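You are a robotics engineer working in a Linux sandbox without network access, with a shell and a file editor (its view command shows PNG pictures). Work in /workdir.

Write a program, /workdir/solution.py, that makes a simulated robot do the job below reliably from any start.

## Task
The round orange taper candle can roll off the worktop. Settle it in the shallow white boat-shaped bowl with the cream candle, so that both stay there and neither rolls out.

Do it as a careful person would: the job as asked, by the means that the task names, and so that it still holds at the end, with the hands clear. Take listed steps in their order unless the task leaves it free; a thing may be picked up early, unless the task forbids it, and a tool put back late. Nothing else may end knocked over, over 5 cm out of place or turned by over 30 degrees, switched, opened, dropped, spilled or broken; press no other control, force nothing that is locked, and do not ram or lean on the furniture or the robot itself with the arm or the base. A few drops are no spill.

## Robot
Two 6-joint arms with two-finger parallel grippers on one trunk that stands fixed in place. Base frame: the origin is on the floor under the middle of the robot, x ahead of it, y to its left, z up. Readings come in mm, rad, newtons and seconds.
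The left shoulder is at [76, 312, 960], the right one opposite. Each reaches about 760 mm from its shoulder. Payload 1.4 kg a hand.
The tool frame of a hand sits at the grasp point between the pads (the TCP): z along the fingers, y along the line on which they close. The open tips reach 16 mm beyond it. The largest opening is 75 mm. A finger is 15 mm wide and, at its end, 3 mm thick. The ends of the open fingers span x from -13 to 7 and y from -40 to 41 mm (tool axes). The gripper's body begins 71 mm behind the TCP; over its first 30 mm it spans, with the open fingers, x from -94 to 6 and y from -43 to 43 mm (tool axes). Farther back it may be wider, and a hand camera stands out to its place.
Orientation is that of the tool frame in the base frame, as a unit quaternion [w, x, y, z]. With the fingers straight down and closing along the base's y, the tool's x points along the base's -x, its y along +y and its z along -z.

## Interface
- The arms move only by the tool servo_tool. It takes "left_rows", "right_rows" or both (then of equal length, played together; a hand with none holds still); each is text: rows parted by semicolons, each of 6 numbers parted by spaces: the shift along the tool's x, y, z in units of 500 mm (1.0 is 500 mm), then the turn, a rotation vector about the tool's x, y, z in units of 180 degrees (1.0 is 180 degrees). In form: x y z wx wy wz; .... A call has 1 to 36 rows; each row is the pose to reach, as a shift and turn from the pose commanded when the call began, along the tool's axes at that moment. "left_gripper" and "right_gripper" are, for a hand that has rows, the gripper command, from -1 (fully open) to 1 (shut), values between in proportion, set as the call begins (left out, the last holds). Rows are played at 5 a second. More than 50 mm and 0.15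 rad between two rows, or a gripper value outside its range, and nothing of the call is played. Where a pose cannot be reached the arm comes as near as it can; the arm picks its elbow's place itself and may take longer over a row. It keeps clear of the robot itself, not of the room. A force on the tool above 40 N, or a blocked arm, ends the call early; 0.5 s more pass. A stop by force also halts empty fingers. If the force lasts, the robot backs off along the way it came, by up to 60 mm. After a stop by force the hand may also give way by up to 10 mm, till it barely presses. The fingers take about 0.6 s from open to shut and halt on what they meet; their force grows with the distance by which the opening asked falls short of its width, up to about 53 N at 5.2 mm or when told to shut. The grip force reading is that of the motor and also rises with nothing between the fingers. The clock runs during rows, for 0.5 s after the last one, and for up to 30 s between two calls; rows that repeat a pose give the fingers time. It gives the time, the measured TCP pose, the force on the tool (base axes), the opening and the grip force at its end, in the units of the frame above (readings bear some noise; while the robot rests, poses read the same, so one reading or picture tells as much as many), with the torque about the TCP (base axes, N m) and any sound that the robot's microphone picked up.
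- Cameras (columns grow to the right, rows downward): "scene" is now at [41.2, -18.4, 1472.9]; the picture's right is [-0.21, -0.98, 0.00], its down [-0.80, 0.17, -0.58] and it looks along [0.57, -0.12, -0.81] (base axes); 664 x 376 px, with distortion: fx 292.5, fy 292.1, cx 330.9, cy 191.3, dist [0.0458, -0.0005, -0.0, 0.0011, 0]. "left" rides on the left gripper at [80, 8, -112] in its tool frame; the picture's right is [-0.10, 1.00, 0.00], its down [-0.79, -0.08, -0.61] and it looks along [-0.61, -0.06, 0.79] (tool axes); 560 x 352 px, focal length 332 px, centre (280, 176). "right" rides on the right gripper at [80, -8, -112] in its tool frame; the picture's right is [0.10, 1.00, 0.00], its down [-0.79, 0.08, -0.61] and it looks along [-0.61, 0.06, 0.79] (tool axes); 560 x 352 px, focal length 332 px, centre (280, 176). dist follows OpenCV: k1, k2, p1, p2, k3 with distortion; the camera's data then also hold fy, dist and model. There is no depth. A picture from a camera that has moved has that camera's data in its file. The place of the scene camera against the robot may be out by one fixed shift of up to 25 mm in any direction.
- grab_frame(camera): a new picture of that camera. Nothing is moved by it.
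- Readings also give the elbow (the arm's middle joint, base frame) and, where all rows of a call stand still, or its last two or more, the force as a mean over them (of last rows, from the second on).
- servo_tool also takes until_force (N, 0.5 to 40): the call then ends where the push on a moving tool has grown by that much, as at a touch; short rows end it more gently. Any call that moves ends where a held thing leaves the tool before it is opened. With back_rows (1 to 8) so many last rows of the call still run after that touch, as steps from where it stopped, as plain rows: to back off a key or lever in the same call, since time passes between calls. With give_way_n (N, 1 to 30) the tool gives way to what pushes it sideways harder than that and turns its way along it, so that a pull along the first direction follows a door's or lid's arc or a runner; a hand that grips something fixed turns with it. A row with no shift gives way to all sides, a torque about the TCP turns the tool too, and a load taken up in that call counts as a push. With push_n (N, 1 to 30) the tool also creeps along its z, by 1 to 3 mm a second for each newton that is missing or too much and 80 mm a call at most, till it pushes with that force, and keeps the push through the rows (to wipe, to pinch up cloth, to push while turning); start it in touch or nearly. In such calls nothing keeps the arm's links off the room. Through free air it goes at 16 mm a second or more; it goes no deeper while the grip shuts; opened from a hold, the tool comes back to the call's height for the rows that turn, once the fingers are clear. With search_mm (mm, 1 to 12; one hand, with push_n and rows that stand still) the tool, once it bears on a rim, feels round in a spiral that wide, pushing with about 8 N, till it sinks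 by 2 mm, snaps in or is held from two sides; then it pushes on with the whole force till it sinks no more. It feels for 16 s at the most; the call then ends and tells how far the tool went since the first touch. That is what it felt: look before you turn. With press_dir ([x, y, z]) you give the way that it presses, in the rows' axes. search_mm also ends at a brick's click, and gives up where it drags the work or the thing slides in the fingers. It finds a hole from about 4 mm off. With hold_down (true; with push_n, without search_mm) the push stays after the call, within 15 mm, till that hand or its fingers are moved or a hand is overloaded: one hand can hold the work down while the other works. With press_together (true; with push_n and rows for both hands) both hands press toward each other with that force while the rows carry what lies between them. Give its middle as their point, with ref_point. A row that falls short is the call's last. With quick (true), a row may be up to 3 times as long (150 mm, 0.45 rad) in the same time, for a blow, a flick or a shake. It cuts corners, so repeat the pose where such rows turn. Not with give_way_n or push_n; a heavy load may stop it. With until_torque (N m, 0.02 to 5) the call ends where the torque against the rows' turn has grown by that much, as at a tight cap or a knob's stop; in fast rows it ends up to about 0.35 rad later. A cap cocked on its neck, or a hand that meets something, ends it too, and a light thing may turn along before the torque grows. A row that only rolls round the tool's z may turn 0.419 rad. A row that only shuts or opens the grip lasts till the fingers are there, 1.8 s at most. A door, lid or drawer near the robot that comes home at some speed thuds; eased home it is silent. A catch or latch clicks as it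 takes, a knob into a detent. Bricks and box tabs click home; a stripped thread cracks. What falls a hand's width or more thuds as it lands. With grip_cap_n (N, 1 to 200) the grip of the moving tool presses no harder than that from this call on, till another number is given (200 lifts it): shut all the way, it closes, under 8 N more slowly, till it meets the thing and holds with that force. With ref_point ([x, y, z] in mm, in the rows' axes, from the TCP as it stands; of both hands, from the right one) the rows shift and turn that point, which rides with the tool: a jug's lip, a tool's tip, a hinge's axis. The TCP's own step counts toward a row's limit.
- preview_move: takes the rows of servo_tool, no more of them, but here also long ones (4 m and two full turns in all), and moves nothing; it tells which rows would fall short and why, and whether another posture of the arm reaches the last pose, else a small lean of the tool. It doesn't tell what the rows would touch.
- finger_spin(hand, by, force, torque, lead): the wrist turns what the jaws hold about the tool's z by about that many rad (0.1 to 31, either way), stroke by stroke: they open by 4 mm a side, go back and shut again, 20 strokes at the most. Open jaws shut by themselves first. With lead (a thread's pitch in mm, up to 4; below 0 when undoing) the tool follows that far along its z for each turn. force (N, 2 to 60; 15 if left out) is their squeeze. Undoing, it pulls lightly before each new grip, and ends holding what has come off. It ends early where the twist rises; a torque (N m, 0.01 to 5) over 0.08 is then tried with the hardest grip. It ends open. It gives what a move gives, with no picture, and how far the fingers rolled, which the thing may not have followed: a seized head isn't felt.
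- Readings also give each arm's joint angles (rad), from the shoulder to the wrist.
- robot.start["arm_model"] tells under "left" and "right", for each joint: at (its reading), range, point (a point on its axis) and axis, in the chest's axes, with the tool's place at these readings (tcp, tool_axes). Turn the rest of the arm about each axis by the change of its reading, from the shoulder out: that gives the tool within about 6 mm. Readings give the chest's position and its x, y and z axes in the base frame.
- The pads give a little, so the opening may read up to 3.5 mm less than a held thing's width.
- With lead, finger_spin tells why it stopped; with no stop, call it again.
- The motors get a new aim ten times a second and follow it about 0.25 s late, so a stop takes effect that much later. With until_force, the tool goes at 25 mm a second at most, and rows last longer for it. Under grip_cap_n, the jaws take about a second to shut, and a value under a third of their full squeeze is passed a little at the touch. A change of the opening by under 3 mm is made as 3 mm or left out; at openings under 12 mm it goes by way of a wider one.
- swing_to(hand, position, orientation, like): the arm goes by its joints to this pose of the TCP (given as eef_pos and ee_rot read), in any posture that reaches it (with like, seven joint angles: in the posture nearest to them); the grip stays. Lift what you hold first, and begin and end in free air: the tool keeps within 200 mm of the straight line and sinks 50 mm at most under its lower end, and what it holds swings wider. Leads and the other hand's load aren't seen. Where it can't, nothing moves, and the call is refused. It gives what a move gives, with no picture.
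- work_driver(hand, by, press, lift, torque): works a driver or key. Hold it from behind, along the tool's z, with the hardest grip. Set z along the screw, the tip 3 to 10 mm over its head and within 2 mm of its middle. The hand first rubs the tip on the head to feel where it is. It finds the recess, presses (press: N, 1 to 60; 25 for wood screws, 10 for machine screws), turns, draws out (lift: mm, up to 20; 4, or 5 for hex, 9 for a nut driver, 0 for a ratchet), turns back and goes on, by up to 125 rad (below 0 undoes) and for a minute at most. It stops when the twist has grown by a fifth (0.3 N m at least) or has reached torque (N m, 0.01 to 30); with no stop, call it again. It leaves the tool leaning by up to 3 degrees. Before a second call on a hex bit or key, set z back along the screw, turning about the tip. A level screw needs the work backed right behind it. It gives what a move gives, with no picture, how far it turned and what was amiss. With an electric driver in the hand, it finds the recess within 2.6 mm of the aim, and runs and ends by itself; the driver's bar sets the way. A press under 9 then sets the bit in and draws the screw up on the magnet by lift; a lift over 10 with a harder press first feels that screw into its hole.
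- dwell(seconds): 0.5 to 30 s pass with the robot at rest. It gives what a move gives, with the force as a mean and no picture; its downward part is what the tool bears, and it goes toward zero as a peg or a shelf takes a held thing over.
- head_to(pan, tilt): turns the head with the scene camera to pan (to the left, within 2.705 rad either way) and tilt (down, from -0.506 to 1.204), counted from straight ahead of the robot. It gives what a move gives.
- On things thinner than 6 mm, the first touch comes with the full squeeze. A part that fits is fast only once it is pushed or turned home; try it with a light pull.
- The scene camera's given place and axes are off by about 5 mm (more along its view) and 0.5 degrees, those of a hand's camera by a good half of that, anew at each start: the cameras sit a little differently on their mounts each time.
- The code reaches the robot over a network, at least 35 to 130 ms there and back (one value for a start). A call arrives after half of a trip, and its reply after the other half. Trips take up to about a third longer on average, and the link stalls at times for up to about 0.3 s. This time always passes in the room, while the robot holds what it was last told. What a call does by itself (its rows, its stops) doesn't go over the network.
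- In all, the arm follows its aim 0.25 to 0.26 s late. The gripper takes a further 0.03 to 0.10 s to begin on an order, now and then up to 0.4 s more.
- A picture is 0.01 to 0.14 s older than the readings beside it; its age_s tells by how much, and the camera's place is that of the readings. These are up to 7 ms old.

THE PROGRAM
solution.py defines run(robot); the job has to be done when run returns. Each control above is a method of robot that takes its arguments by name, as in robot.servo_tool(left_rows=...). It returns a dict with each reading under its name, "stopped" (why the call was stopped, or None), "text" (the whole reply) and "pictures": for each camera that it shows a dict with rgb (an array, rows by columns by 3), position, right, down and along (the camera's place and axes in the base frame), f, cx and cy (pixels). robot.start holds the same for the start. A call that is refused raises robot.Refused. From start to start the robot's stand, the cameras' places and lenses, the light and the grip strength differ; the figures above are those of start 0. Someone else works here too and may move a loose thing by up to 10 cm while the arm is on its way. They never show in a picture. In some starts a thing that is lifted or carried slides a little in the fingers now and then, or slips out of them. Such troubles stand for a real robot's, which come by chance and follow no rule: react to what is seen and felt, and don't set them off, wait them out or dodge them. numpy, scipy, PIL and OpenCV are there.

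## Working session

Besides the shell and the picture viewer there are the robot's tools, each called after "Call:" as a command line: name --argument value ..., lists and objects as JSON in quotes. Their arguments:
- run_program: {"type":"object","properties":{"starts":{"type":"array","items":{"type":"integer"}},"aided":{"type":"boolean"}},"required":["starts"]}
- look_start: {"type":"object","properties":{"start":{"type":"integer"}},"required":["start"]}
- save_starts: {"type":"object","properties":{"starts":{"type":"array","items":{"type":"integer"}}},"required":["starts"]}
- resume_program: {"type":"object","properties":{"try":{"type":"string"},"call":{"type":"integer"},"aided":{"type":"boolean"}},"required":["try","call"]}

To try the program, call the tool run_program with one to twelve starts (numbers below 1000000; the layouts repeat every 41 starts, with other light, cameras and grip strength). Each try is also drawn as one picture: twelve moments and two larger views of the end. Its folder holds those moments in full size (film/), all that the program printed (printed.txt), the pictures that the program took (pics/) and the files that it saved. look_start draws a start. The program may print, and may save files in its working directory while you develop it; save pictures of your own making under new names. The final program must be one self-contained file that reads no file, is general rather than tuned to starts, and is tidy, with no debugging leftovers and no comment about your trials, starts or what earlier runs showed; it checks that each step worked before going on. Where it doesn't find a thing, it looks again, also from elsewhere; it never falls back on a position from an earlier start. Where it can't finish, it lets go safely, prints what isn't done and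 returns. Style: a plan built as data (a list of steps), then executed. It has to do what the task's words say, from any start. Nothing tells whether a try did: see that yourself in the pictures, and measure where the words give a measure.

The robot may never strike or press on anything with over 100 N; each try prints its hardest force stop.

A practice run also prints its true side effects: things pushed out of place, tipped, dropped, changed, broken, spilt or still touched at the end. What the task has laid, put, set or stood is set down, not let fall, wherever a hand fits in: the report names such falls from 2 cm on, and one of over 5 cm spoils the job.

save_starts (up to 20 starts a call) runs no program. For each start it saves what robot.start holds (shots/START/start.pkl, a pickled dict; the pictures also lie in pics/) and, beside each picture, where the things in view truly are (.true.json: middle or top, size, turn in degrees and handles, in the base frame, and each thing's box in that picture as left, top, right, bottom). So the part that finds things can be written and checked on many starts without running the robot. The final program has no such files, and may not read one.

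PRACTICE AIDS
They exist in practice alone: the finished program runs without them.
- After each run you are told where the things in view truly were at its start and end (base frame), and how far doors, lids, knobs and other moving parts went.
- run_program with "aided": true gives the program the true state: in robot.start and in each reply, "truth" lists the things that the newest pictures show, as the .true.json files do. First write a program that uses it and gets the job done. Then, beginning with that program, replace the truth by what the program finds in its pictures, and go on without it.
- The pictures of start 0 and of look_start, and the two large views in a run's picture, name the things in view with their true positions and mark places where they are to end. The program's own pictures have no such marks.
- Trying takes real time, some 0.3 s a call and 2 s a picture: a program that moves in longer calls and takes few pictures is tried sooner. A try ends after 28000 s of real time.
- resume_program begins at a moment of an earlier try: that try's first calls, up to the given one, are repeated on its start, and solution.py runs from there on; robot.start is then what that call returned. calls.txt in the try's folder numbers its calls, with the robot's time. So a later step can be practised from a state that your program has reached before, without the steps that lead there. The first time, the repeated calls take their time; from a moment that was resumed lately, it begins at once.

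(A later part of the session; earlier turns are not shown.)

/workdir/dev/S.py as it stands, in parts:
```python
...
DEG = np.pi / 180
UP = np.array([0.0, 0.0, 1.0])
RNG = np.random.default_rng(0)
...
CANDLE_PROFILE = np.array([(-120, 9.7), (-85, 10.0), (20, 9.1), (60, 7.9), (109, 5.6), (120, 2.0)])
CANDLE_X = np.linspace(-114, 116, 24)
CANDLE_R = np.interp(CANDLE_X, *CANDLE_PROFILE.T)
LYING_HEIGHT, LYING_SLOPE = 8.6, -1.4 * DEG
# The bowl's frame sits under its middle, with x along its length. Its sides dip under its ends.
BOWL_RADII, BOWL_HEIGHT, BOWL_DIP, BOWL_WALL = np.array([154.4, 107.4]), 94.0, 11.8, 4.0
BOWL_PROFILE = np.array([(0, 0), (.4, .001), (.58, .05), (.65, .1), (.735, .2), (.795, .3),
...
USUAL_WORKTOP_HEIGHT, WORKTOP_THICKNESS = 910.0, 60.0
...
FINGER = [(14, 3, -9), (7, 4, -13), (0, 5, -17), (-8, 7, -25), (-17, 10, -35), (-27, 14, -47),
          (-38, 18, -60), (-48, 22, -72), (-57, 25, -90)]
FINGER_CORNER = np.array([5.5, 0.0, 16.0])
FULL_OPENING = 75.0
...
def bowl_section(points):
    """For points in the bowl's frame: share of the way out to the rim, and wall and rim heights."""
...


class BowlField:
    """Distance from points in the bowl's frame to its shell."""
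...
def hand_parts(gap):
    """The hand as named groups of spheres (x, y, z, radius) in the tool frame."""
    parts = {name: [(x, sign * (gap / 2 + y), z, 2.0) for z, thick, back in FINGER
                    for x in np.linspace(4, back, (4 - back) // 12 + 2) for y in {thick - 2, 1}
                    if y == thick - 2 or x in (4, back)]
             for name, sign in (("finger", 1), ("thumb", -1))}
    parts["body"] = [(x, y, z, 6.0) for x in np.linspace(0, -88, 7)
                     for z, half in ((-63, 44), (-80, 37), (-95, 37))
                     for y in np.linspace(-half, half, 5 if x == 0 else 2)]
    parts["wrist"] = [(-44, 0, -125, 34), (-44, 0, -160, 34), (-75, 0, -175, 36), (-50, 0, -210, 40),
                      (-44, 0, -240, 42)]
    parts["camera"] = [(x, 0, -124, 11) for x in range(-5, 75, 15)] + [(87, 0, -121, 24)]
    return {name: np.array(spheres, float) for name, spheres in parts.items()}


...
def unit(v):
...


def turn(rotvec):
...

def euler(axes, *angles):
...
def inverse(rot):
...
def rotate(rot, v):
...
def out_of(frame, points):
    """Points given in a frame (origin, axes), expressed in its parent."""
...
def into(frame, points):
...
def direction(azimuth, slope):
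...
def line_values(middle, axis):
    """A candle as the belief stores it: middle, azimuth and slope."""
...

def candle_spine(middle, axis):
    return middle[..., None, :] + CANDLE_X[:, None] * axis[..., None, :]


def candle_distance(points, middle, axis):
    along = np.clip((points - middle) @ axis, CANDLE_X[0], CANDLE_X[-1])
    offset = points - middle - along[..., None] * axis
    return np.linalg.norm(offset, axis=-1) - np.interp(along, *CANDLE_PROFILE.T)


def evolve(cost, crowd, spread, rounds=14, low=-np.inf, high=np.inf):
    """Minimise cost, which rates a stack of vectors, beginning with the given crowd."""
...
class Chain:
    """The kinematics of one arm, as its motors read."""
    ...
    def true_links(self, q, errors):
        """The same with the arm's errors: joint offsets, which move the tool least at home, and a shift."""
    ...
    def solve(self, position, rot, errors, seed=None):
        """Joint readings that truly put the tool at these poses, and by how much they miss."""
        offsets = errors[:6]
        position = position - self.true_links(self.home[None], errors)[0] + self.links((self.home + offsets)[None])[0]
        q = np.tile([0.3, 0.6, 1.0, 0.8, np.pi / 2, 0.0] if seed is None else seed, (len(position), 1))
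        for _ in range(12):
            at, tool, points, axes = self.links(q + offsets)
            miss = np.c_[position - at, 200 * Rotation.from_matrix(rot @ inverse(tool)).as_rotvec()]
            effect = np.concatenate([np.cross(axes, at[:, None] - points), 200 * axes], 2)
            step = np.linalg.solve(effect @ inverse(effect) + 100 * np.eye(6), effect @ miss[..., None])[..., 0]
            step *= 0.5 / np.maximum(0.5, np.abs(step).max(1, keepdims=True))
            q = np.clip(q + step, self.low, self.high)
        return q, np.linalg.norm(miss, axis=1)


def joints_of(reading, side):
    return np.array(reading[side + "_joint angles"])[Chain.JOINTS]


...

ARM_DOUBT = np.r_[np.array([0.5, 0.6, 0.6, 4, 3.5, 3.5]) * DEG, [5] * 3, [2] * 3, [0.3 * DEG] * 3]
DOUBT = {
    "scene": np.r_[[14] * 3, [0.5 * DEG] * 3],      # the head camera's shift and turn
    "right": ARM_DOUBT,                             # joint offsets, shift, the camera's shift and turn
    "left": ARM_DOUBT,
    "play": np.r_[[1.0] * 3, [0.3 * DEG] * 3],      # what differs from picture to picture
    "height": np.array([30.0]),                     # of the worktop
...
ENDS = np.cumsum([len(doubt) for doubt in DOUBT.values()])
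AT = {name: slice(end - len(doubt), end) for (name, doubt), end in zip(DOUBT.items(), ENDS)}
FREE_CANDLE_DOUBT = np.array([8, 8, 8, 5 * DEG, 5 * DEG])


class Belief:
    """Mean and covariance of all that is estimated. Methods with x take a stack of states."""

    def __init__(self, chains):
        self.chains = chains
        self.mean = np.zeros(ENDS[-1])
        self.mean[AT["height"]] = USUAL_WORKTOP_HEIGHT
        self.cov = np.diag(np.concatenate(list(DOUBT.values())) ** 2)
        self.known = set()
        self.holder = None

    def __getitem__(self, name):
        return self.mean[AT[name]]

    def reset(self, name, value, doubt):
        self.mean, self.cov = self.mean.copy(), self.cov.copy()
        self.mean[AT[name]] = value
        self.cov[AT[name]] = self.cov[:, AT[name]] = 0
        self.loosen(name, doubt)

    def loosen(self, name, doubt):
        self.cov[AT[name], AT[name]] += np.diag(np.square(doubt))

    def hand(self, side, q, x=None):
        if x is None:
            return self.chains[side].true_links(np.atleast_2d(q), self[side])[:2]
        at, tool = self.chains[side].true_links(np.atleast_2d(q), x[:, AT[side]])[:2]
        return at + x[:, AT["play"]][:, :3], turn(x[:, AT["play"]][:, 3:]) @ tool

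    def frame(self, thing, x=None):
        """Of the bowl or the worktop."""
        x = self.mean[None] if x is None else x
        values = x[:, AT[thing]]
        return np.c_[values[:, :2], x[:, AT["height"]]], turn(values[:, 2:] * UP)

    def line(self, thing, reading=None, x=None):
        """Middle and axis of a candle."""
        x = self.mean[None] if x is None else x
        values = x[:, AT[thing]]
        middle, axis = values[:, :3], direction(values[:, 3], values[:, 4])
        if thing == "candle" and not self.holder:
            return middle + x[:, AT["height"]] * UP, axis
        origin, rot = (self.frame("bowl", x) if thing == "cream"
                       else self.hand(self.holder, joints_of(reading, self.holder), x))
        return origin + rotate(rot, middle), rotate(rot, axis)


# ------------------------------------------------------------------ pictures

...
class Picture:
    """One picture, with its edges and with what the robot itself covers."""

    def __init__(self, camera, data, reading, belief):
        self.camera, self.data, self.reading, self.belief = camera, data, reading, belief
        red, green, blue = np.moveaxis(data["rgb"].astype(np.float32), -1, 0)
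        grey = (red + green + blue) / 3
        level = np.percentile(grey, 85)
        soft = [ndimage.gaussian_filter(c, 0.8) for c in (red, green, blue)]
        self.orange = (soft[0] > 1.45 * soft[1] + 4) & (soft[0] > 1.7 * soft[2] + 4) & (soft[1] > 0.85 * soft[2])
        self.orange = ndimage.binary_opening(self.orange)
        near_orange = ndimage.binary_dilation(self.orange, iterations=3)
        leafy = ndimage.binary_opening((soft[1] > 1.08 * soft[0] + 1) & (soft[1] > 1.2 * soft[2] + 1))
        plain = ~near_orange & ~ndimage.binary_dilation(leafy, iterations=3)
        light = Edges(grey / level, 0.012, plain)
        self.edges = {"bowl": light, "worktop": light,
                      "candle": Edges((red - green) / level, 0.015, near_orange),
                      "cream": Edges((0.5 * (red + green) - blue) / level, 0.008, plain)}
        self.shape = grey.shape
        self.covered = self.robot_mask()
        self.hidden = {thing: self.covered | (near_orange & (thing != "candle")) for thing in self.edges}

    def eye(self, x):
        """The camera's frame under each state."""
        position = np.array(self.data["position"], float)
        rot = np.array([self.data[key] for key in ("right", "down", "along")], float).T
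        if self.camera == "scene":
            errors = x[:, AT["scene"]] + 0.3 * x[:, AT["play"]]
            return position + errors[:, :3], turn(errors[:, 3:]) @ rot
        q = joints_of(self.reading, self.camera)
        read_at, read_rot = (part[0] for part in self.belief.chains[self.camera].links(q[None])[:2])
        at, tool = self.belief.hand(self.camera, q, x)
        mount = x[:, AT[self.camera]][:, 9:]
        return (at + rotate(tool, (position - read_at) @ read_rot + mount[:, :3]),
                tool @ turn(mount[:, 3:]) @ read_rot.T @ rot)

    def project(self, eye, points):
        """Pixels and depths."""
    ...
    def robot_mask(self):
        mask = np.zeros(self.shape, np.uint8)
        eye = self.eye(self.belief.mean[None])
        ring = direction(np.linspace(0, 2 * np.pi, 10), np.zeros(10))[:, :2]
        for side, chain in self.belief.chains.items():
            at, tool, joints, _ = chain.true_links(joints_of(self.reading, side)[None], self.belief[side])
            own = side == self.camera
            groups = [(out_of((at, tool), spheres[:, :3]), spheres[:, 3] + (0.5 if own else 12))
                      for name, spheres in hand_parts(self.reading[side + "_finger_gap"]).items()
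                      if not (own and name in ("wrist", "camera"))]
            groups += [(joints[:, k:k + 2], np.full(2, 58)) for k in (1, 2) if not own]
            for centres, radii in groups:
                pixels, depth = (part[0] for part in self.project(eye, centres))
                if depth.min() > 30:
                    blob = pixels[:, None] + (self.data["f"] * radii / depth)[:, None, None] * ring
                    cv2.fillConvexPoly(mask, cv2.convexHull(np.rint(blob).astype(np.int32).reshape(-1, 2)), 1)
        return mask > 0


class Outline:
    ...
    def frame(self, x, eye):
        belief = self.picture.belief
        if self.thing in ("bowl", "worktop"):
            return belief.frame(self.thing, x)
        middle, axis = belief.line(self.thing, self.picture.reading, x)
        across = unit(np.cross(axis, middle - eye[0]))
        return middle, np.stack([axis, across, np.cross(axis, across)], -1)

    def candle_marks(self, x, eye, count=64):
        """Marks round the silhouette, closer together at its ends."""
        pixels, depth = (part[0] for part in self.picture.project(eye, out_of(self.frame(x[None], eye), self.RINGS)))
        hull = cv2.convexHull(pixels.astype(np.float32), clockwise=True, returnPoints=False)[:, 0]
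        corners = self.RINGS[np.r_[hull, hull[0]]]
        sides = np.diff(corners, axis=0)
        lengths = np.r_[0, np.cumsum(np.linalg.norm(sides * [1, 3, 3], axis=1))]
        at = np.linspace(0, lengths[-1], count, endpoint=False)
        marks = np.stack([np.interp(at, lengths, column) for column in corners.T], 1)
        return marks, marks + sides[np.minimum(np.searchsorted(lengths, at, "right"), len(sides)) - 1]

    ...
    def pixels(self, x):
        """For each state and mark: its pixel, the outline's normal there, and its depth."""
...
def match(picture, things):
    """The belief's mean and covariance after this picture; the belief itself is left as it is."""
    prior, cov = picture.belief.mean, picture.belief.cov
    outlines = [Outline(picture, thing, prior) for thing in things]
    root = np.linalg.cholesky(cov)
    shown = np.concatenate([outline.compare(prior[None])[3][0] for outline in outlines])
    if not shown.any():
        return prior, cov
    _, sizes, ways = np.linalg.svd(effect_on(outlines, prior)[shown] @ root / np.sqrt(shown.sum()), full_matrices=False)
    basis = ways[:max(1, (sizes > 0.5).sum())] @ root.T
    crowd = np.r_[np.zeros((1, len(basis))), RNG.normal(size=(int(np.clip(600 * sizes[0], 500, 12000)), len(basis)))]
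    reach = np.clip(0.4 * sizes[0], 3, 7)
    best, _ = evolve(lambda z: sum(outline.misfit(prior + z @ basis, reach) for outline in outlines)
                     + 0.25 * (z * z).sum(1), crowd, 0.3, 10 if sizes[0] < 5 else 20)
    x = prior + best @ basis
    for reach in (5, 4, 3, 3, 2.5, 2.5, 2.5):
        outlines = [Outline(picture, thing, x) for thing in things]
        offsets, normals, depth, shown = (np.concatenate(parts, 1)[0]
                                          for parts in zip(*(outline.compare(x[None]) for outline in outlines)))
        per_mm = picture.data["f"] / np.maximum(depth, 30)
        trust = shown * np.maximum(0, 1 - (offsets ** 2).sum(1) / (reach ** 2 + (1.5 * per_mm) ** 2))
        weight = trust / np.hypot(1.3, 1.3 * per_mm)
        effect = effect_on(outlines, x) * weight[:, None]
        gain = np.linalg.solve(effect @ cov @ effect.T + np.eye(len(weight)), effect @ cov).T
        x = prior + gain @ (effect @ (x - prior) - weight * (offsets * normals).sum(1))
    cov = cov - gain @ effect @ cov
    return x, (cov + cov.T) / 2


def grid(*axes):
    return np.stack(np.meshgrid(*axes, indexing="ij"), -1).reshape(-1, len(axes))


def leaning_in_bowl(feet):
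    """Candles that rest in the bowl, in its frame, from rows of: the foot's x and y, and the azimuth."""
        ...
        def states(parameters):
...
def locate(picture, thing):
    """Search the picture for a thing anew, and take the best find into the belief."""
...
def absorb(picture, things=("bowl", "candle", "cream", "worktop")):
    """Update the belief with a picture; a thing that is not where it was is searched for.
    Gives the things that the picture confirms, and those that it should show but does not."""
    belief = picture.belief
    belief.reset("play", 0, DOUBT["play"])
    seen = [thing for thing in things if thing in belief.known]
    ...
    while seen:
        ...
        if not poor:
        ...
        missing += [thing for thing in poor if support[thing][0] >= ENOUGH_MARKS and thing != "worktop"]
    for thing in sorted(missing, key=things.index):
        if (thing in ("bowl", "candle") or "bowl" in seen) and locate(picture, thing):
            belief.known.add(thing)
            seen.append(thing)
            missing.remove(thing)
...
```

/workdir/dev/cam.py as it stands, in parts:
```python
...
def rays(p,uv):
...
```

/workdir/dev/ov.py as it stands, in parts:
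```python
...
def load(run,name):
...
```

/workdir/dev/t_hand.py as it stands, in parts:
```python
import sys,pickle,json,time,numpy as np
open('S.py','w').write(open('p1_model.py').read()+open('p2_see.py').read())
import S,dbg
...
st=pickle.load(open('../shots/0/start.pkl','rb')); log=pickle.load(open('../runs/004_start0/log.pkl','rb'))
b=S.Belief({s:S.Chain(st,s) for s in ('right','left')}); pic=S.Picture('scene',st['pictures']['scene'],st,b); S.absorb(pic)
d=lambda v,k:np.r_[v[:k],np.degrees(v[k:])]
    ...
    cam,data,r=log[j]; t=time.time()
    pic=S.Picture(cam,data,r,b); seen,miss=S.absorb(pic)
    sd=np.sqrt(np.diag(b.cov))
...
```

```bash
cd /workdir/dev; python - <<'E'
s=open('p1_model.py').read()
s=s.replace('np.array([154.4, 107.4]), 94.0, 11.8, 4.0','np.array([154.4, 107.4]), 95.0, 12.0, 4.0')
s=s.replace('''    parts["wrist"] = [(-44, 0, -125, 34), (-44, 0, -160, 34), (-75, 0, -175, 36), (-50, 0, -210, 40),
                      (-44, 0, -240, 42)]
''','''    parts["wrist"] = [(-44, 0, z, 36) for z in (-125, -160, -195)]
''')
i=s.index('def joints_of(reading, side):')
s=s[:i]
s=s.replace('''def candle_spine(middle, axis):
    return middle[..., None, :] + CANDLE_X[:, None] * axis[..., None, :]


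def candle_distance(points, middle, axis):
    along = np.clip((points - middle) @ axis, CANDLE_X[0], CANDLE_X[-1])
    offset = points - middle - along[..., None] * axis
    return np.linalg.norm(offset, axis=-1) - np.interp(along, *CANDLE_PROFILE.T)
''','''def line_of(values):
    return values[..., :3], direction(values[..., 3], values[..., 4])


def carried(frame, line):
    """A line (middle, axis) given in a frame, expressed in its parent."""
    return frame[0] + rotate(frame[1], line[0]), rotate(frame[1], line[1])


def undone(frame):
    return -rotate(inverse(frame[1]), frame[0]), inverse(frame[1])


def candle_spine(middle, axis):
    return middle[..., None, :] + CANDLE_X[:, None] * axis[..., None, :]


def rod_distance(points, start, end, radii):
    """Distance to a rod whose radii are spread evenly from its start to its end."""
    share = np.clip((points - start) @ (end - start) / np.sum((end - start) ** 2), 0, 1)
    offset = points - start - share[..., None] * (end - start)
    return np.linalg.norm(offset, axis=-1) - np.interp(share, np.linspace(0, 1, len(radii)), radii)


def corner_distance(a, b):
    """Signed distance to the quarter in which a and b are both negative."""
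    return np.hypot(np.maximum(a, 0), np.maximum(b, 0)) + np.minimum(np.maximum(a, b), 0)


def short(value, wanted):
    return np.maximum(0, wanted - value)


def grid(*axes):
    return np.stack(np.meshgrid(*axes, indexing="ij"), -1).reshape(-1, len(axes))
''')
s=s.replace('''        q = np.tile([0.3, 0.6, 1.0, 0.8, np.pi / 2, 0.0] if seed is None else seed, (len(position), 1))
''','''        q = np.broadcast_to([0.3, 0.6, 1.0, 0.8, np.pi / 2, 0.0] if seed is None else seed, (len(position), 6))
''')
open('p1_model.py','w').write(s)

s=open('p2_see.py').read()
s=s.replace('''def grid(*axes):
    return np.stack(np.meshgrid(*axes, indexing="ij"), -1).reshape(-1, len(axes))


''','')
a=s.index('class Belief:'); b=s.index('# ------------------------------------------------------------------ pictures')
s=s[:a]+'''class Belief:
    """Mean and covariance of all that is estimated. Methods with x take a stack of states."""

    def __init__(self, start):
        self.chains = {side: Chain(start, side) for side in SIDES}
        self.reading = start
        self.mean = np.zeros(ENDS[-1])
        self.mean[AT["height"]] = USUAL_WORKTOP_HEIGHT
        self.cov = np.diag(np.concatenate(list(DOUBT.values())) ** 2)
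        self.known = set()
        self.holder = None

    def __getitem__(self, name):
        return self.mean[AT[name]]

    def reset(self, name, value, doubt):
        self.mean, self.cov = self.mean.copy(), self.cov.copy()
        self.mean[AT[name]] = value
        self.cov[AT[name]] = self.cov[:, AT[name]] = 0
        self.loosen(name, doubt)

    def loosen(self, name, doubt):
        self.cov[AT[name], AT[name]] += np.diag(np.square(doubt))

    def joints(self, side):
        return np.array(self.reading[side + "_joint angles"])[Chain.JOINTS]

    def gap(self, side):
        return self.reading[side + "_finger_gap"]

    def hand(self, side, x=None):
        x = self.mean[None] if x is None else x
        at, tool = self.chains[side].true_links(self.joints(side)[None], x[:, AT[side]])[:2]
        return at + x[:, AT["play"]][:, :3], turn(x[:, AT["play"]][:, 3:]) @ tool

    def frame(self, thing, x=None):
        """Of the bowl or the worktop."""
        x = self.mean[None] if x is None else x
        values = x[:, AT[thing]]
        return np.c_[values[:, :2], x[:, AT["height"]]], turn(values[:, 2:] * UP)

    def line(self, thing, x=None):
        """Middle and axis of a candle."""
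        x = self.mean[None] if x is None else x
        middle, axis = line_of(x[:, AT[thing]])
        if thing == "cream":
            return carried(self.frame("bowl", x), (middle, axis))
        if self.holder:
            return carried(self.hand(self.holder, x), (middle, axis))
        return middle + x[:, AT["height"]] * UP, axis

    def take(self, side):
        """The fingers have shut on the candle, which centres it between them."""
        middle, axis = (part[0] for part in carried(undone(self.hand(side)), self.line("candle")))
        self.holder = side
        self.reset("candle", line_values(middle * [1, 0, 1], unit(axis * [1, 0, 1])), HELD_CANDLE_DOUBT)

    def let_go(self, doubt):
        middle, axis = (part[0] for part in self.line("candle"))
        self.holder = None
        self.reset("candle", line_values(middle - self["height"] * UP, axis), doubt)


'''+s[b:]
s=s.replace('''FREE_CANDLE_DOUBT = np.array([8, 8, 8, 5 * DEG, 5 * DEG])
''','''FREE_CANDLE_DOUBT = np.array([8, 8, 8, 5 * DEG, 5 * DEG])
HELD_CANDLE_DOUBT = np.array([3, 1.5, 3, 1.5 * DEG, 3 * DEG])
''')
s=s.replace('''ARM_DOUBT = np.r_''','''SIDES = ("right", "left")
ARM_DOUBT = np.r_''',1)
s=s.replace('''    def __init__(self, camera, data, reading, belief):
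        self.camera, self.data, self.reading, self.belief = camera, data, reading, belief''','''    def __init__(self, camera, data, belief):
        self.camera, self.data, self.belief = camera, data, belief''')
s=s.replace('''        q = joints_of(self.reading, self.camera)
''','''        q = self.belief.joints(self.camera)
''').replace('self.belief.hand(self.camera, q, x)','self.belief.hand(self.camera, x)')
s=s.replace('joints_of(self.reading, side)[None]','self.belief.joints(side)[None]').replace('self.reading[side + "_finger_gap"]','self.belief.gap(side)')
s=s.replace('belief.line(self.thing, self.picture.reading, x)','belief.line(self.thing, x)')
s=s.replace('''        pixels, depth = (part[0] for part in self.picture.project(eye, out_of(self.frame(x[None], eye), self.RINGS)))
        hull = cv2.convexHull(pixels.astype(np.float32), clockwise=True, returnPoints=False)[:, 0]
''','''        rays = self.RINGS - into(self.frame(x[None], eye), eye[0])[0]
        along = unit((unit(rays[0]) + unit(rays[-1])) * [1, 0, 1])
        flat = np.c_[rays @ np.cross([0, 1, 0], along), rays[:, 1]] / np.maximum(rays @ along, 1)[:, None]
        hull = cv2.convexHull(1000 * flat.astype(np.float32), clockwise=True, returnPoints=False)[:, 0]
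''')
s=s.replace('''        weight = trust / np.hypot(1.3, 1.3 * per_mm)''','''        weight = trust / np.hypot(2.0 if picture.camera == "scene" else 1.3, 1.3 * per_mm)''')
s=s.replace('''    for thing in sorted(missing, key=things.index):
        if (thing in ("bowl", "candle") or "bowl" in seen) and locate(picture, thing):
''','''    for thing in sorted(missing, key=things.index):
        may_search = thing == "candle" or picture.camera == "scene" and (thing == "bowl" or "bowl" in seen)
        if may_search and locate(picture, thing):
''')
open('p2_see.py','w').write(s)
for f in ('t_scene.py','t_hand.py'):
    s=open(f).read()
    s=s.replace("S.Belief({s:S.Chain(st,s) for s in ('right','left')})","S.Belief(st)").replace("st['pictures']['scene'],st,b)","st['pictures']['scene'],b)").replace("pic=S.Picture(cam,data,r,b)","b.reading=r; pic=S.Picture(cam,data,b)")
    open(f,'w').write(s)
E
cat > p3_plan.py <<'E'
# ------------------------------------------------------------------ planning

APPROACH_GAP, RELEASE_GAP = 42.0, 32.0      # finger openings
HOVER = 60.0                                # back along the fingers, before and after a grip
BITE = 6.5                                  # of the fingertips, past the candle's axis
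HAND_ROOM, CANDLE_ROOM = 18.0, 2.5          # clearances wished for in the bowl
RELEASE_HEIGHT = 54.0                       # of the candle's middle in the bowl, just above where it rests
BALANCE_POINT = -15.0                       # along the candle
EDGE_MARGIN = 75.0                          # from a candle that is laid down to the worktop's edge
TOLERABLE = 12.0                            # the cost, in mm of clearance missed, up to which a pose will do

# A grip: place along the candle, and pitch of the fingers against it. The camera is on the wick's side
# or, flipped, on the foot's. A lay: middle, azimuth and slope of the candle, and the hand's roll about it.
GRIP_LOW, GRIP_HIGH = np.array([-85, 8 * DEG]), np.array([60, 40 * DEG])
GRIP_SPREAD, LAY_SPREAD = np.array([10, 3 * DEG]), np.array([5, 5, 2, 4 * DEG, 2 * DEG, 5 * DEG])
LAY_LIMIT = np.array([np.inf] * 4 + [20 * DEG, 60 * DEG])
LYING_ROLL = 12 * DEG


def hold_for(grips, flip):
    """The candle's values in the tool frame under these grips."""
    along, pitch = grips.T
    axis = flip * direction(0 * pitch, -pitch)
    middle = FINGER_CORNER + BITE * direction(0 * pitch, -pitch - np.pi / 2) - along[:, None] * axis
    return line_values(middle, axis)


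def tool_for(line, roll, hold):
    """The tool poses that bring the held candle to these lines."""
    values = line_values(*line)
    rot = (euler("ZYX", values[..., 3], -values[..., 4], roll)
           @ inverse(euler("ZYX", hold[..., 3], -hold[..., 4], np.pi)))
    return line[0] - rotate(rot, hold[..., :3]), rot


def between(low, high, count):
    return RNG.uniform(low, high, (count, len(low)))


def least(clearances, *ignored):
    return np.min([value for name, value in clearances.items() if name not in ignored], 0)


class Planner:
    """Searches poses and routes for reach and clearance, in the room as the belief has it."""

    def __init__(self, belief):
        self.belief, self.bowl_distance = belief, BowlField()
        self.mounts = {}
        for side in SIDES:
            data, tool = belief.reading["pictures"][side], belief.hand(side)
            self.mounts[side] = (into(tool, np.array([data["position"]]))[0, 0],
                                 tool[1][0].T @ np.array([data[key] for key in ("right", "down", "along")]).T)
        self.head = np.array(belief.reading["pictures"]["scene"]["position"])

    def links(self, side, q):
        return self.belief.chains[side].true_links(np.atleast_2d(q), self.belief[side])

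    def solve(self, side, at, tool, seed=None):
        return self.belief.chains[side].solve(at, tool, self.belief[side], seed)

    def arm(self, side, q, gap, every=1):
        """Centres and radii of spheres round the hand and forearm; the small ones may be thinned out."""
        at, tool, joints, _ = self.links(side, q)
        hand = np.concatenate(list(hand_parts(gap).values()))
        hand = hand[(np.arange(len(hand)) % every == 0) | (hand[:, 3] > 20) | (hand[:, 2] == FINGER[0][0])]
        forearm = np.linspace(joints[:, 2], joints[:, 3], 4, axis=1)
        return (np.concatenate([out_of((at, tool), hand[:, :3]), forearm, joints[:, 4:5]], 1),
                np.r_[hand[:, 3], [44] * 5])

    def clearances(self, side, centres, radii):
        """By obstacle, the least clearance of each set of spheres. Whatever stands farther back on the
        worktop than the bowl's middle is not looked at, and is avoided as a whole."""
        belief = self.belief
        worktop, bowl = belief.frame("worktop"), belief.frame("bowl")
        x, y, z = np.moveaxis(into(worktop, centres), -1, 0)
        in_bowl = into(bowl, centres)
        beside_bowl = (np.linalg.norm(in_bowl[..., :2] / BOWL_RADII, axis=-1) - 1) * BOWL_RADII[1]
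        other = SIDES[side == "right"]
        at, tool, joints, _ = (part[0] for part in self.links(other, belief.joints(other)))
        distances = {
            "worktop": corner_distance(-x, z),
            "cabinet": corner_distance(-x, y),
            "back": corner_distance(into(worktop, bowl[0])[0, 0, 0] + 45 - x, 15 - beside_bowl),
            "bowl": self.bowl_distance(in_bowl) - BOWL_WALL / 2,
            "other forearm": rod_distance(centres, joints[2], joints[3], [55]),
            "other hand": rod_distance(centres, joints[3], at, [60, 75, 45]),
            "other camera": rod_distance(centres, joints[5], at + tool @ self.mounts[other][0], [40])}
        for thing in belief.known & ({"cream"} if belief.holder else {"cream", "candle"}):
            distances[thing] = rod_distance(centres, *candle_spine(*belief.line(thing))[0, [0, -1]], CANDLE_R)
        return {name: (distance - radii).min(-1) for name, distance in distances.items()}

    def clear_above(self, side, centres, radii, rises):
        """The clearances of spheres that also have to pass through these heights above."""
        return self.clearances(side, np.concatenate([centres + rise * UP for rise in rises], 1),
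                               np.tile(radii, len(rises)))

    # Costs are in mm of clearance missed.

    def rate_lying(self, side, line, roll, hold):
        """Joints and cost of the hand at a candle on the worktop."""
        at, tool = tool_for(line, roll, hold)
        q, miss = self.solve(side, at, tool)
        miss_above = self.solve(side, at - HOVER * tool[..., 2], tool, q)[1]
        centres, radii = self.arm(side, q, APPROACH_GAP, 3)
        room = self.clearances(side, centres, radii)
        return q, (2 * miss + 0.5 * miss_above + 20 * short(q[:, 2], 0.75) + 3 * short(room["worktop"], 1.5)
                   + short(least(room, "worktop", "candle", "back"), 22) + 0.2 * short(room["back"], 0))

    def rate_in_bowl(self, side, lays, hold):
        """Joints and cost of the hand that holds the candle at these lays in the bowl's frame."""
        line = carried(self.belief.frame("bowl"), line_of(lays))
        q, miss = self.solve(side, *tool_for(line, lays[:, 5], hold))
        room = least(self.clear_above(side, *self.arm(side, q, RELEASE_GAP), (0, 20)), "candle")
        return q, 2 * miss + 20 * short(q[:, 2], 0.75) + short(room, HAND_ROOM) + self.rate_lay(side, lays)

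    def rate_lay(self, side, lays):
        spine = candle_spine(*line_of(lays))
        share, wall, rim = bowl_section(spine)
        outside = (short(spine[..., 2], wall) + short(rim - 10, spine[..., 2]) + 100 * short(0.95, share)).max(1)
        room = self.clear_above(side, out_of(self.belief.frame("bowl"), spine), CANDLE_R, (0, 15, 30, 45, 60))
        return (3 * short(np.minimum(room["bowl"], room["cream"]), CANDLE_ROOM) + 3 * outside
                + 0.1 * lays[:, 2] - 0.1 * RELEASE_HEIGHT + 0.7 * short(RELEASE_HEIGHT, lays[:, 2]))

    def fitting_lays(self, side, count):
        lays = between([-40, -45, 35, -np.pi, -12 * DEG, -50 * DEG], [40, 45, 66, np.pi, 12 * DEG, 50 * DEG], 6 * count)
        return lays[np.argsort(self.rate_lay(side, lays))[:count]]

    def plan_bowl(self, side, from_where_it_lies):
        """The best hold and lay for setting the candle into the bowl, and their cost."""
        line = self.belief.line("candle")
        low, high = np.r_[-LAY_LIMIT, GRIP_LOW, -LYING_ROLL], np.r_[LAY_LIMIT, GRIP_HIGH, LYING_ROLL]
        lays, results = self.fitting_lays(side, 1500), []
        for flip in (1, -1):
            def cost(v):
                hold = hold_for(v[:, 6:8], flip)
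                total = self.rate_in_bowl(side, v[:, :6], hold)[1] + 0.03 * np.abs(v[:, 6] - BALANCE_POINT)
                return total + (self.rate_lying(side, line, v[:, 8], hold)[1] if from_where_it_lies else 0)
            crowd = np.c_[lays, between(low[6:], high[6:], len(lays))]
            best, value = evolve(cost, crowd, np.r_[LAY_SPREAD, GRIP_SPREAD, 3 * DEG], 24, low, high)
            results.append((hold_for(best[None, 6:8], flip)[0], best[:6], value))
        return min(results, key=lambda result: result[2])

    def goal_in_bowl(self, side, lay):
        """For the candle as it is held now: the joints, the lay and its cost, beginning near the given lay."""
        hold = self.belief["candle"]

        def cost(v):
            return self.rate_in_bowl(side, v, hold)[1] + 0.05 * np.abs((v - lay) / LAY_SPREAD).sum(1)
        crowd = lay + RNG.normal(size=(300, 6)) * LAY_SPREAD * np.linspace(0, 2, 300)[:, None]
        best, value = evolve(cost, crowd, LAY_SPREAD / 2, 10, -LAY_LIMIT, LAY_LIMIT)
        return self.rate_in_bowl(side, best[None], hold)[0][0], best, value

    def goal_lying(self, side, line, hold):
        """The joints for a hold at a candle on the worktop, and their cost."""
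        rolls = np.linspace(-LYING_ROLL, LYING_ROLL, 25)
        q, cost = self.rate_lying(side, line, rolls, hold)
        best = np.argmin(cost + 5 * np.abs(rolls))
        return q[best], cost[best]

    def lying_line(self, spots):
        """From rows of place and azimuth in the worktop's frame."""
        values = np.c_[spots[:, :2], np.full(len(spots), LYING_HEIGHT), spots[:, 2], np.full(len(spots), LYING_SLOPE)]
        return carried(self.belief.frame("worktop"), line_of(values))

    def plan_spot(self, uses):
        """A safe spot on the worktop, near the candle, that suits each use (side, hold); and its cost."""
        here = into(self.belief.frame("worktop"), self.belief.line("candle")[0])[0, 0, :2]

        def cost(v):
            line = self.lying_line(v)
            room = least(self.clear_above("right", candle_spine(*line), CANDLE_R, (0, 45, 90)), "worktop", "candle",
                         "other hand", "other camera", "other forearm")
            total = short(room, 30) + 5 * short(np.abs(np.cos(v[:, 2])), 0.85) + 0.01 * np.hypot(*(v[:, :2] - here).T)
            for side, hold in uses:
                q, misfit = self.rate_lying(side, line, 0 * total, hold)
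                total = total + misfit + 10 * short(q[:, 2], 1.0)
            return total
        low, high = np.array([EDGE_MARGIN, 100, -2 * np.pi]), np.array([250, 800, 2 * np.pi])
        return evolve(cost, between(low, high, 2500), np.array([8, 8, 4 * DEG]), 12, low, high)

    def plan_shift(self, side, spot):
        """The best hold for bringing the candle from where it is to a spot on the worktop, and its cost."""
        lines = self.belief.line("candle"), self.lying_line(spot[None])
        low, high = np.r_[GRIP_LOW, -LYING_ROLL, -LYING_ROLL], np.r_[GRIP_HIGH + [30, 0], LYING_ROLL, LYING_ROLL]
        results = []
        for flip in (1, -1):
            def cost(v):
                hold = hold_for(v[:, :2], flip)
                return (sum(self.rate_lying(side, line, roll, hold)[1] for line, roll in zip(lines, v[:, 2:].T))
                        + 0.03 * np.abs(v[:, 0] - BALANCE_POINT))
            best, value = evolve(cost, between(low, high, 600), np.r_[GRIP_SPREAD, 3 * DEG, 3 * DEG], 8, low, high)
            results.append((hold_for(best[None, :2], flip)[0], value))
        return min(results, key=lambda result: result[1])

    def plan_view(self, side, target, unlike=()):
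        """Joints from which the hand's camera has the target in the part of its picture that the fingers
        leave free, from above, without hiding it from the head."""
        chain, now = self.belief.chains[side], self.belief.joints(side)
        sight = rotate(self.mounts[side][1], unit(np.array([0, -0.27, 1])))

        def cost(q):
            at, tool = self.links(side, q)[:2]
            ray = target - at - rotate(tool, self.mounts[side][0])
            centres, radii = self.arm(side, q, FULL_OPENING, 6)
            hiding = (rod_distance(centres, self.head, target, [0, 130]) - radii).min(1)
            return (300 * np.linalg.norm(unit(ray) - rotate(tool, sight), axis=1)
                    + 0.15 * np.abs(np.linalg.norm(ray, axis=1) - 360) + 100 * short(-unit(ray)[:, 2], 0.65)
                    + 2 * short(least(self.clearances(side, centres, radii)), 70) + 0.3 * short(hiding, 0)
                    + 3 * np.abs(q - now).sum(1) + sum(40 * short(np.abs(q - old).max(1), 1.0) for old in unlike))
        low, high = np.maximum(chain.low, [-0.3, -0.6, 0, -0.5, 0.6, -1.7]), np.minimum(chain.high, [1.3, 1, 2.3, 2, 2.5, 1.7])
        return evolve(cost, between(low, high, 3000), np.full(6, 0.1), 16, low, high)[0]

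    def room_along(self, side, paths, gap):
        """The clearance of the arm and of what it holds, at each point of a stack of joint paths."""
        q = paths.reshape(-1, 6)
        centres, radii = self.arm(side, q, gap, 6)
        if self.belief.holder == side:
            spine = candle_spine(*carried(self.links(side, q)[:2], line_of(self.belief["candle"])))
            centres, radii = np.concatenate([centres, spine[:, ::-2], spine[:, :1]], 1), np.r_[radii, CANDLE_R[::-2], 10]
        return least(self.clearances(side, centres, radii)).reshape(paths.shape[:-1])

    def plan_route(self, side, goal, gap, margin):
        """Joint waypoints to the goal that keep the margin where they can, or None if there is no way."""
        chain, start = self.belief.chains[side], self.belief.joints(side)

        def paths(vias, count=7):
            corners = [np.tile(start, (len(vias), 1)), vias[:, :6], vias[:, 6:], np.tile(goal, (len(vias), 1))]
            return np.concatenate([np.linspace(a, b, count, endpoint=False, axis=1)
                                   for a, b in zip(corners, corners[1:])] + [corners[-1][:, None]], 1)

        def cost(vias):
            path = paths(vias)
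            steps = np.linalg.norm(np.diff(path, axis=1) * [500, 500, 400, 220, 200, 120], axis=2)
            tight = (short(self.room_along(side, path, gap), margin) / margin) ** 3
            return (steps * (1 + 6 * (tight[:, 1:] + tight[:, :-1])) + steps ** 2 / 200).sum(1)

        best = np.r_[(2 * start + goal) / 3, (start + 2 * goal) / 3]
        room = self.room_along(side, paths(best[None], 14), gap)[0]
        needed = min(room[0], room[-1], 0.5 * margin)
        if room.min() < margin:
            ends = np.tile([start, goal], (60, 1))
            at, tool = self.links(side, ends)[:2]
            raised = self.solve(side, at + between([-50, -20, 0], [10, 20, 130], len(at)), tool, ends)[0]
            crowd = np.r_[best[None], raised.reshape(-1, 12)]
            best = evolve(cost, crowd, np.full(12, 0.06), 12, np.tile(chain.low, 2), np.tile(chain.high, 2))[0]
            room = self.room_along(side, paths(best[None], 14), gap)[0]
        return paths(best[None], 30)[0] if room.min() > needed - 3 else None


E
cat > t_plan.py <<'E'
import sys,pickle,json,time,numpy as np
open('S.py','w').write(''.join(open(f).read() for f in ('p1_model.py','p2_see.py','p3_plan.py')))
import S,dbg
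np.set_printoptions(precision=1,suppress=True,linewidth=220)
d=lambda v,k:np.r_[v[:k],np.degrees(v[k:])]
for i in eval(sys.argv[1]):
    st=pickle.load(open(f'../shots/{i}/start.pkl','rb')); T=json.load(open(f'../shots/{i}/pics/000_scene.true.json'))['things']
    b=S.Belief(st); c=T[1]['centre']; D=S.DEG
    b.reset('height',920,[1]); b.reset('bowl',[c[0],c[1],52.5*D],[1]*3); b.reset('worktop',[c[0]-232,c[1]-174,0],[1]*3); b.reset('cream',[-50.3,28,63,146*D,24.4*D],[1]*5); b.reset('candle',[c[0]-160,c[1]+257,8.6,np.pi,-1.4*D],[1]*5); b.known={'bowl','cream','candle','worktop'}
    t=time.time(); P=S.Planner(b); print('start',i,c,round(time.time()-t,1))
    t=time.time(); q=P.plan_view('right',np.r_[c[:2],990]); print(' view',np.degrees(q),P.links('right',q)[0],round(time.time()-t,1))
    t=time.time(); r=P.plan_route('right',q,75,55); print(' route',None if r is None else P.room_along('right',r[None,::10],75),round(time.time()-t,1))
    for direct in (1,1,0):
        t=time.time(); hold,lay,cost=P.plan_bowl('right',direct); q,cb=P.rate_in_bowl('right',lay[None],hold)
        room=P.clear_above('right',*P.arm('right',q,32),(0,20))
        ql,cl=P.goal_lying('right',b.line('candle'),hold)
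        print(' plan',direct,'hold',d(hold,3),'lay',d(lay,3),'cost %.1f %.1f %.1f'%(cost,cb[0],cl),np.degrees(q[0]),np.degrees(ql),{k:round(float(v[0])) for k,v in room.items() if v[0]<30},round(time.time()-t,1))
    t=time.time(); spot,cs=P.plan_spot([('right',hold)]); print(' spot',d(spot,2),round(cs,1),round(time.time()-t,1))
    for side in S.SIDES:
        t=time.time(); h,cs=P.plan_shift(side,spot); print(' shift',side,d(h,3),round(cs,1),round(time.time()-t,1))
E
python t_plan.py "[0,1,5,2,11]"
```

```text
start 0 [585.0, -108.0, 967.0] 0.9
 view [18.9 11.5 59.1 73.5 86.4 82.6] [[ 438.6 -113.5 1161.3]] 0.2
 route [[-2.6 10.1 23.4 34.  33.8 34.  34.  34.  34.  33.8]] 1.3
 plan 1 hold [-20.8   0.   29.6   0.  -40. ] lay [ -18.4  -29.4   54.1 -192.8    0.9   11. ] cost 10.5 8.0 1.2 [ 14.9  29.9  72.5  37.8  82.5 -26.1] [ 60.3  52.5  42.8  59.7 124.1  53.2] {'cabinet': 10, 'bowl': 13, 'cream': 10} 5.7
 plan 1 hold [ 30.3   0.  -13.3   0.  -40. ] lay [   5.7  -18.3   54.1 -168.9    4.5   34.9] cost 7.4 0.1 6.6 [ 24.2  37.6  67.7  27.4  87.9 -52.7] [ 52.8  55.4  38.9  51.2 116.5  48. ] {'bowl': 19, 'cream': 19} 5.7
 plan 0 hold [ 19.3   0.    3.5   0.  -21.8] lay [  22.8  -23.9   50.1 -170.7  -12.4   27. ] cost -0.3 -0.4 653.9 [ 23.2  45.2  50.6  40.9  89.5 -40.8] [49.1 66.6 35.5 82.8 99.9 49.1] {'bowl': 23, 'cream': 18} 4.0
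 spot [  75.   297.7 -148.2] 1.3 0.7
 shift right [-58.8   0.   61.2   0.  -39.9] 2.8 1.2
 shift left [ 14.6   0.    2.4   0.  -32.8] 0.0 1.2
start 1 [635.0, -208.0, 967.0] 0.8
 view [  6.4   9.5  52.3  79.8  91.7 -61. ] [[ 445.2 -300.3 1188.4]] 0.2
 route [[20.2 33.5 34.  34.  34.  34.  34.  34.  34.  34. ]] 1.2
 plan 1 hold [ 29.8   0.   -7.9   0.  -33.6] lay [  12.5  -25.6   47.8 -173.8   -6.4   31.3] cost -0.1 -0.6 0.0 [ 10.9  44.7  56.2  30.1  80.  -51.2] [ 41.2  51.1  43.8  55.2 109.5  37.1] {'bowl': 18, 'cream': 18} 6.0
 plan 1 hold [ 32.6   0.  -10.8   0.  -34.9] lay [  10.4  -26.6   47.6 -176.2   -6.7   27.4] cost 0.0 -0.6 0.0 [ 10.1  47.8  49.6  34.9  77.9 -48.1] [ 41.5  51.7  43.1  54.8 111.1  36.6] {'bowl': 19, 'cream': 20} 5.9
 plan 0 hold [ 22.3   0.    0.1   0.  -27. ] lay [  19.4  -22.7   49.2 -168.1   -9.3   28.9] cost -0.3 -0.5 5.4 [ 10.4  48.1  47.3  40.1  77.9 -53.7] [ 39.5  52.6  39.6  60.6 101.9  38.4] {'bowl': 18, 'cream': 18} 4.1
 spot [  75.   367.1 -148.2] 0.6 0.7
 shift right [ 14.1   0.    2.1   0.  -34.8] 0.0 1.2
 shift left [ 21.7   0.   -6.    0.  -39.8] 0.4 1.2
start 5 [635.0, -158.0, 967.0] 0.8
 view [ 18.8 -10.1  84.6  56.9 101.9 -83.2] [[ 426.8 -256.2 1188.6]] 0.2
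 route [[-7.6 11.7 31.4 34.  34.  34.  34.  34.  34.  34. ]] 1.2
 plan 1 hold [-14.8   0.   24.3   0.  -39.6] lay [-23.5 -30.5  56.  170.8   8.3  20.2] cost 8.2 7.2 0.0 [ 10.9  46.7  42.7  54.6  86.7 -39.9] [ 52.   49.4  48.6  53.8 121.1  44. ] {'cabinet': 13, 'bowl': 15, 'cream': 13} 6.0
 plan 1 hold [-23.4   0.   29.2   0.  -36.4] lay [-20.  -29.6  54.1 168.7   3.5  14.6] cost 7.7 6.3 0.0 [  9.4  46.4  43.   55.6  83.4 -34.9] [ 52.   50.9  44.7  58.9 118.8  45.3] {'cabinet': 12, 'bowl': 17, 'cream': 12} 5.8
 plan 0 hold [ 26.1   0.   -2.1   0.  -27.6] lay [  17.9  -25.1   48.6 -172.1   -9.6   32.1] cost -0.2 -0.5 471.6 [ 16.9  50.   45.8  35.8  86.6 -47.4] [ 42.4  62.3  35.5  67.7 100.9  42.3] {'bowl': 21, 'cream': 19} 4.0
 spot [ 75.  314.5 211.7] 1.2 0.7
 shift right [ 12.5   0.    1.6   0.  -40. ] 0.0 1.2
 shift left [ 27.7   0.  -11.1   0.  -40. ] 0.6 1.2
start 2 [685.0, -208.0, 967.0] 0.8
 view [  6.7  -0.1  73.8  58.   93.1 -87.9] [[ 478.  -304.2 1191.1]] 0.2
 route [[34. 34. 34. 34. 34. 34. 34. 34. 34. 34.]] 1.1
 plan 1 hold [-27.2   0.   34.8   0.  -39.9] lay [-12.7 -30.4  57.8 163.3  -8.4   1.2] cost 16.2 14.7 0.0 [ -1.6  53.5  36.1  48.2  63.8 -27.5] [ 45.4  42.8  61.   44.6 118.   37.3] {'cabinet': 10, 'bowl': 12, 'cream': 9} 5.7
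 plan 1 hold [ 29.7   0.  -12.8   0.  -40. ] lay [  14.   -16.7   54.  -172.5   -3.5   39.3] cost 3.9 0.1 3.2 [ 10.9  52.1  47.6  24.7  78.7 -56.9] [ 38.4  56.9  36.3  49.5 110.4  33.6] {'bowl': 18, 'cream': 21} 5.7
 plan 0 hold [ 30.6   0.   -8.    0.  -33. ] lay [  15.9  -27.4   50.  -170.4   -6.9   41.4] cost 0.2 -0.4 246.8 [ 11.3  54.5  43.6  26.2  82.7 -57.3] [ 35.6  60.1  35.5  56.9 100.8  35.6] {'bowl': 19, 'cream': 20} 3.9
 spot [  75.   319.  -153.7] 1.1 0.7
 shift right [ 12.9   0.    1.4   0.  -39.5] 0.0 1.1
 shift left [-60.6   0.   63.    0.  -40. ] 13.2 1.1
start 11 [685.0, -158.0, 967.0] 0.8
 view [ 13.    7.9  58.8  68.7  96.1 -76.2] [[ 478.1 -264.6 1198.8]] 0.2
 route [[27.6 31.4 34.  34.  34.  34.  34.  34.  34.  34. ]] 1.2
 plan 1 hold [-38.7   0.   44.6   0.  -40. ] lay [-10.6 -24.8  54.2 162.   -7.4  -4.1] cost 16.1 13.2 0.9 [  2.5  50.5  42.3  45.8  64.1 -20.8] [ 50.4  53.3  42.1  55.3 120.7  42.2] {'cabinet': 5, 'bowl': 8, 'cream': 5} 6.0
 plan 1 hold [-39.5   0.   45.3   0.  -40. ] lay [-11.4 -22.9  51.9 170.4   0.4  50.5] cost 26.2 23.4 0.7 [ 15.1  32.6  86.6   1.1 103.1 -54.9] [ 50.5  53.   42.6  55.2 120.7  42.3] {'cabinet': 15, 'bowl': -5, 'cream': -6} 6.0
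 plan 0 hold [ 30.8   0.   -8.7   0.  -33.7] lay [  19.6  -22.4   51.6 -167.5   -9.1   42.2] cost 0.3 -0.2 681.2 [ 16.   55.5  43.1  23.   83.1 -55.2] [ 39.8  66.6  35.5  71.1 103.6  39. ] {'bowl': 19, 'cream': 19} 4.3
 spot [  75.   276.9 -148.3] 1.6 0.8
 shift right [-60.5   0.   58.7   0.  -37.6] 2.8 1.2
 shift left [-67.6   0.   68.9   0.  -40. ] 170.9 1.2
```

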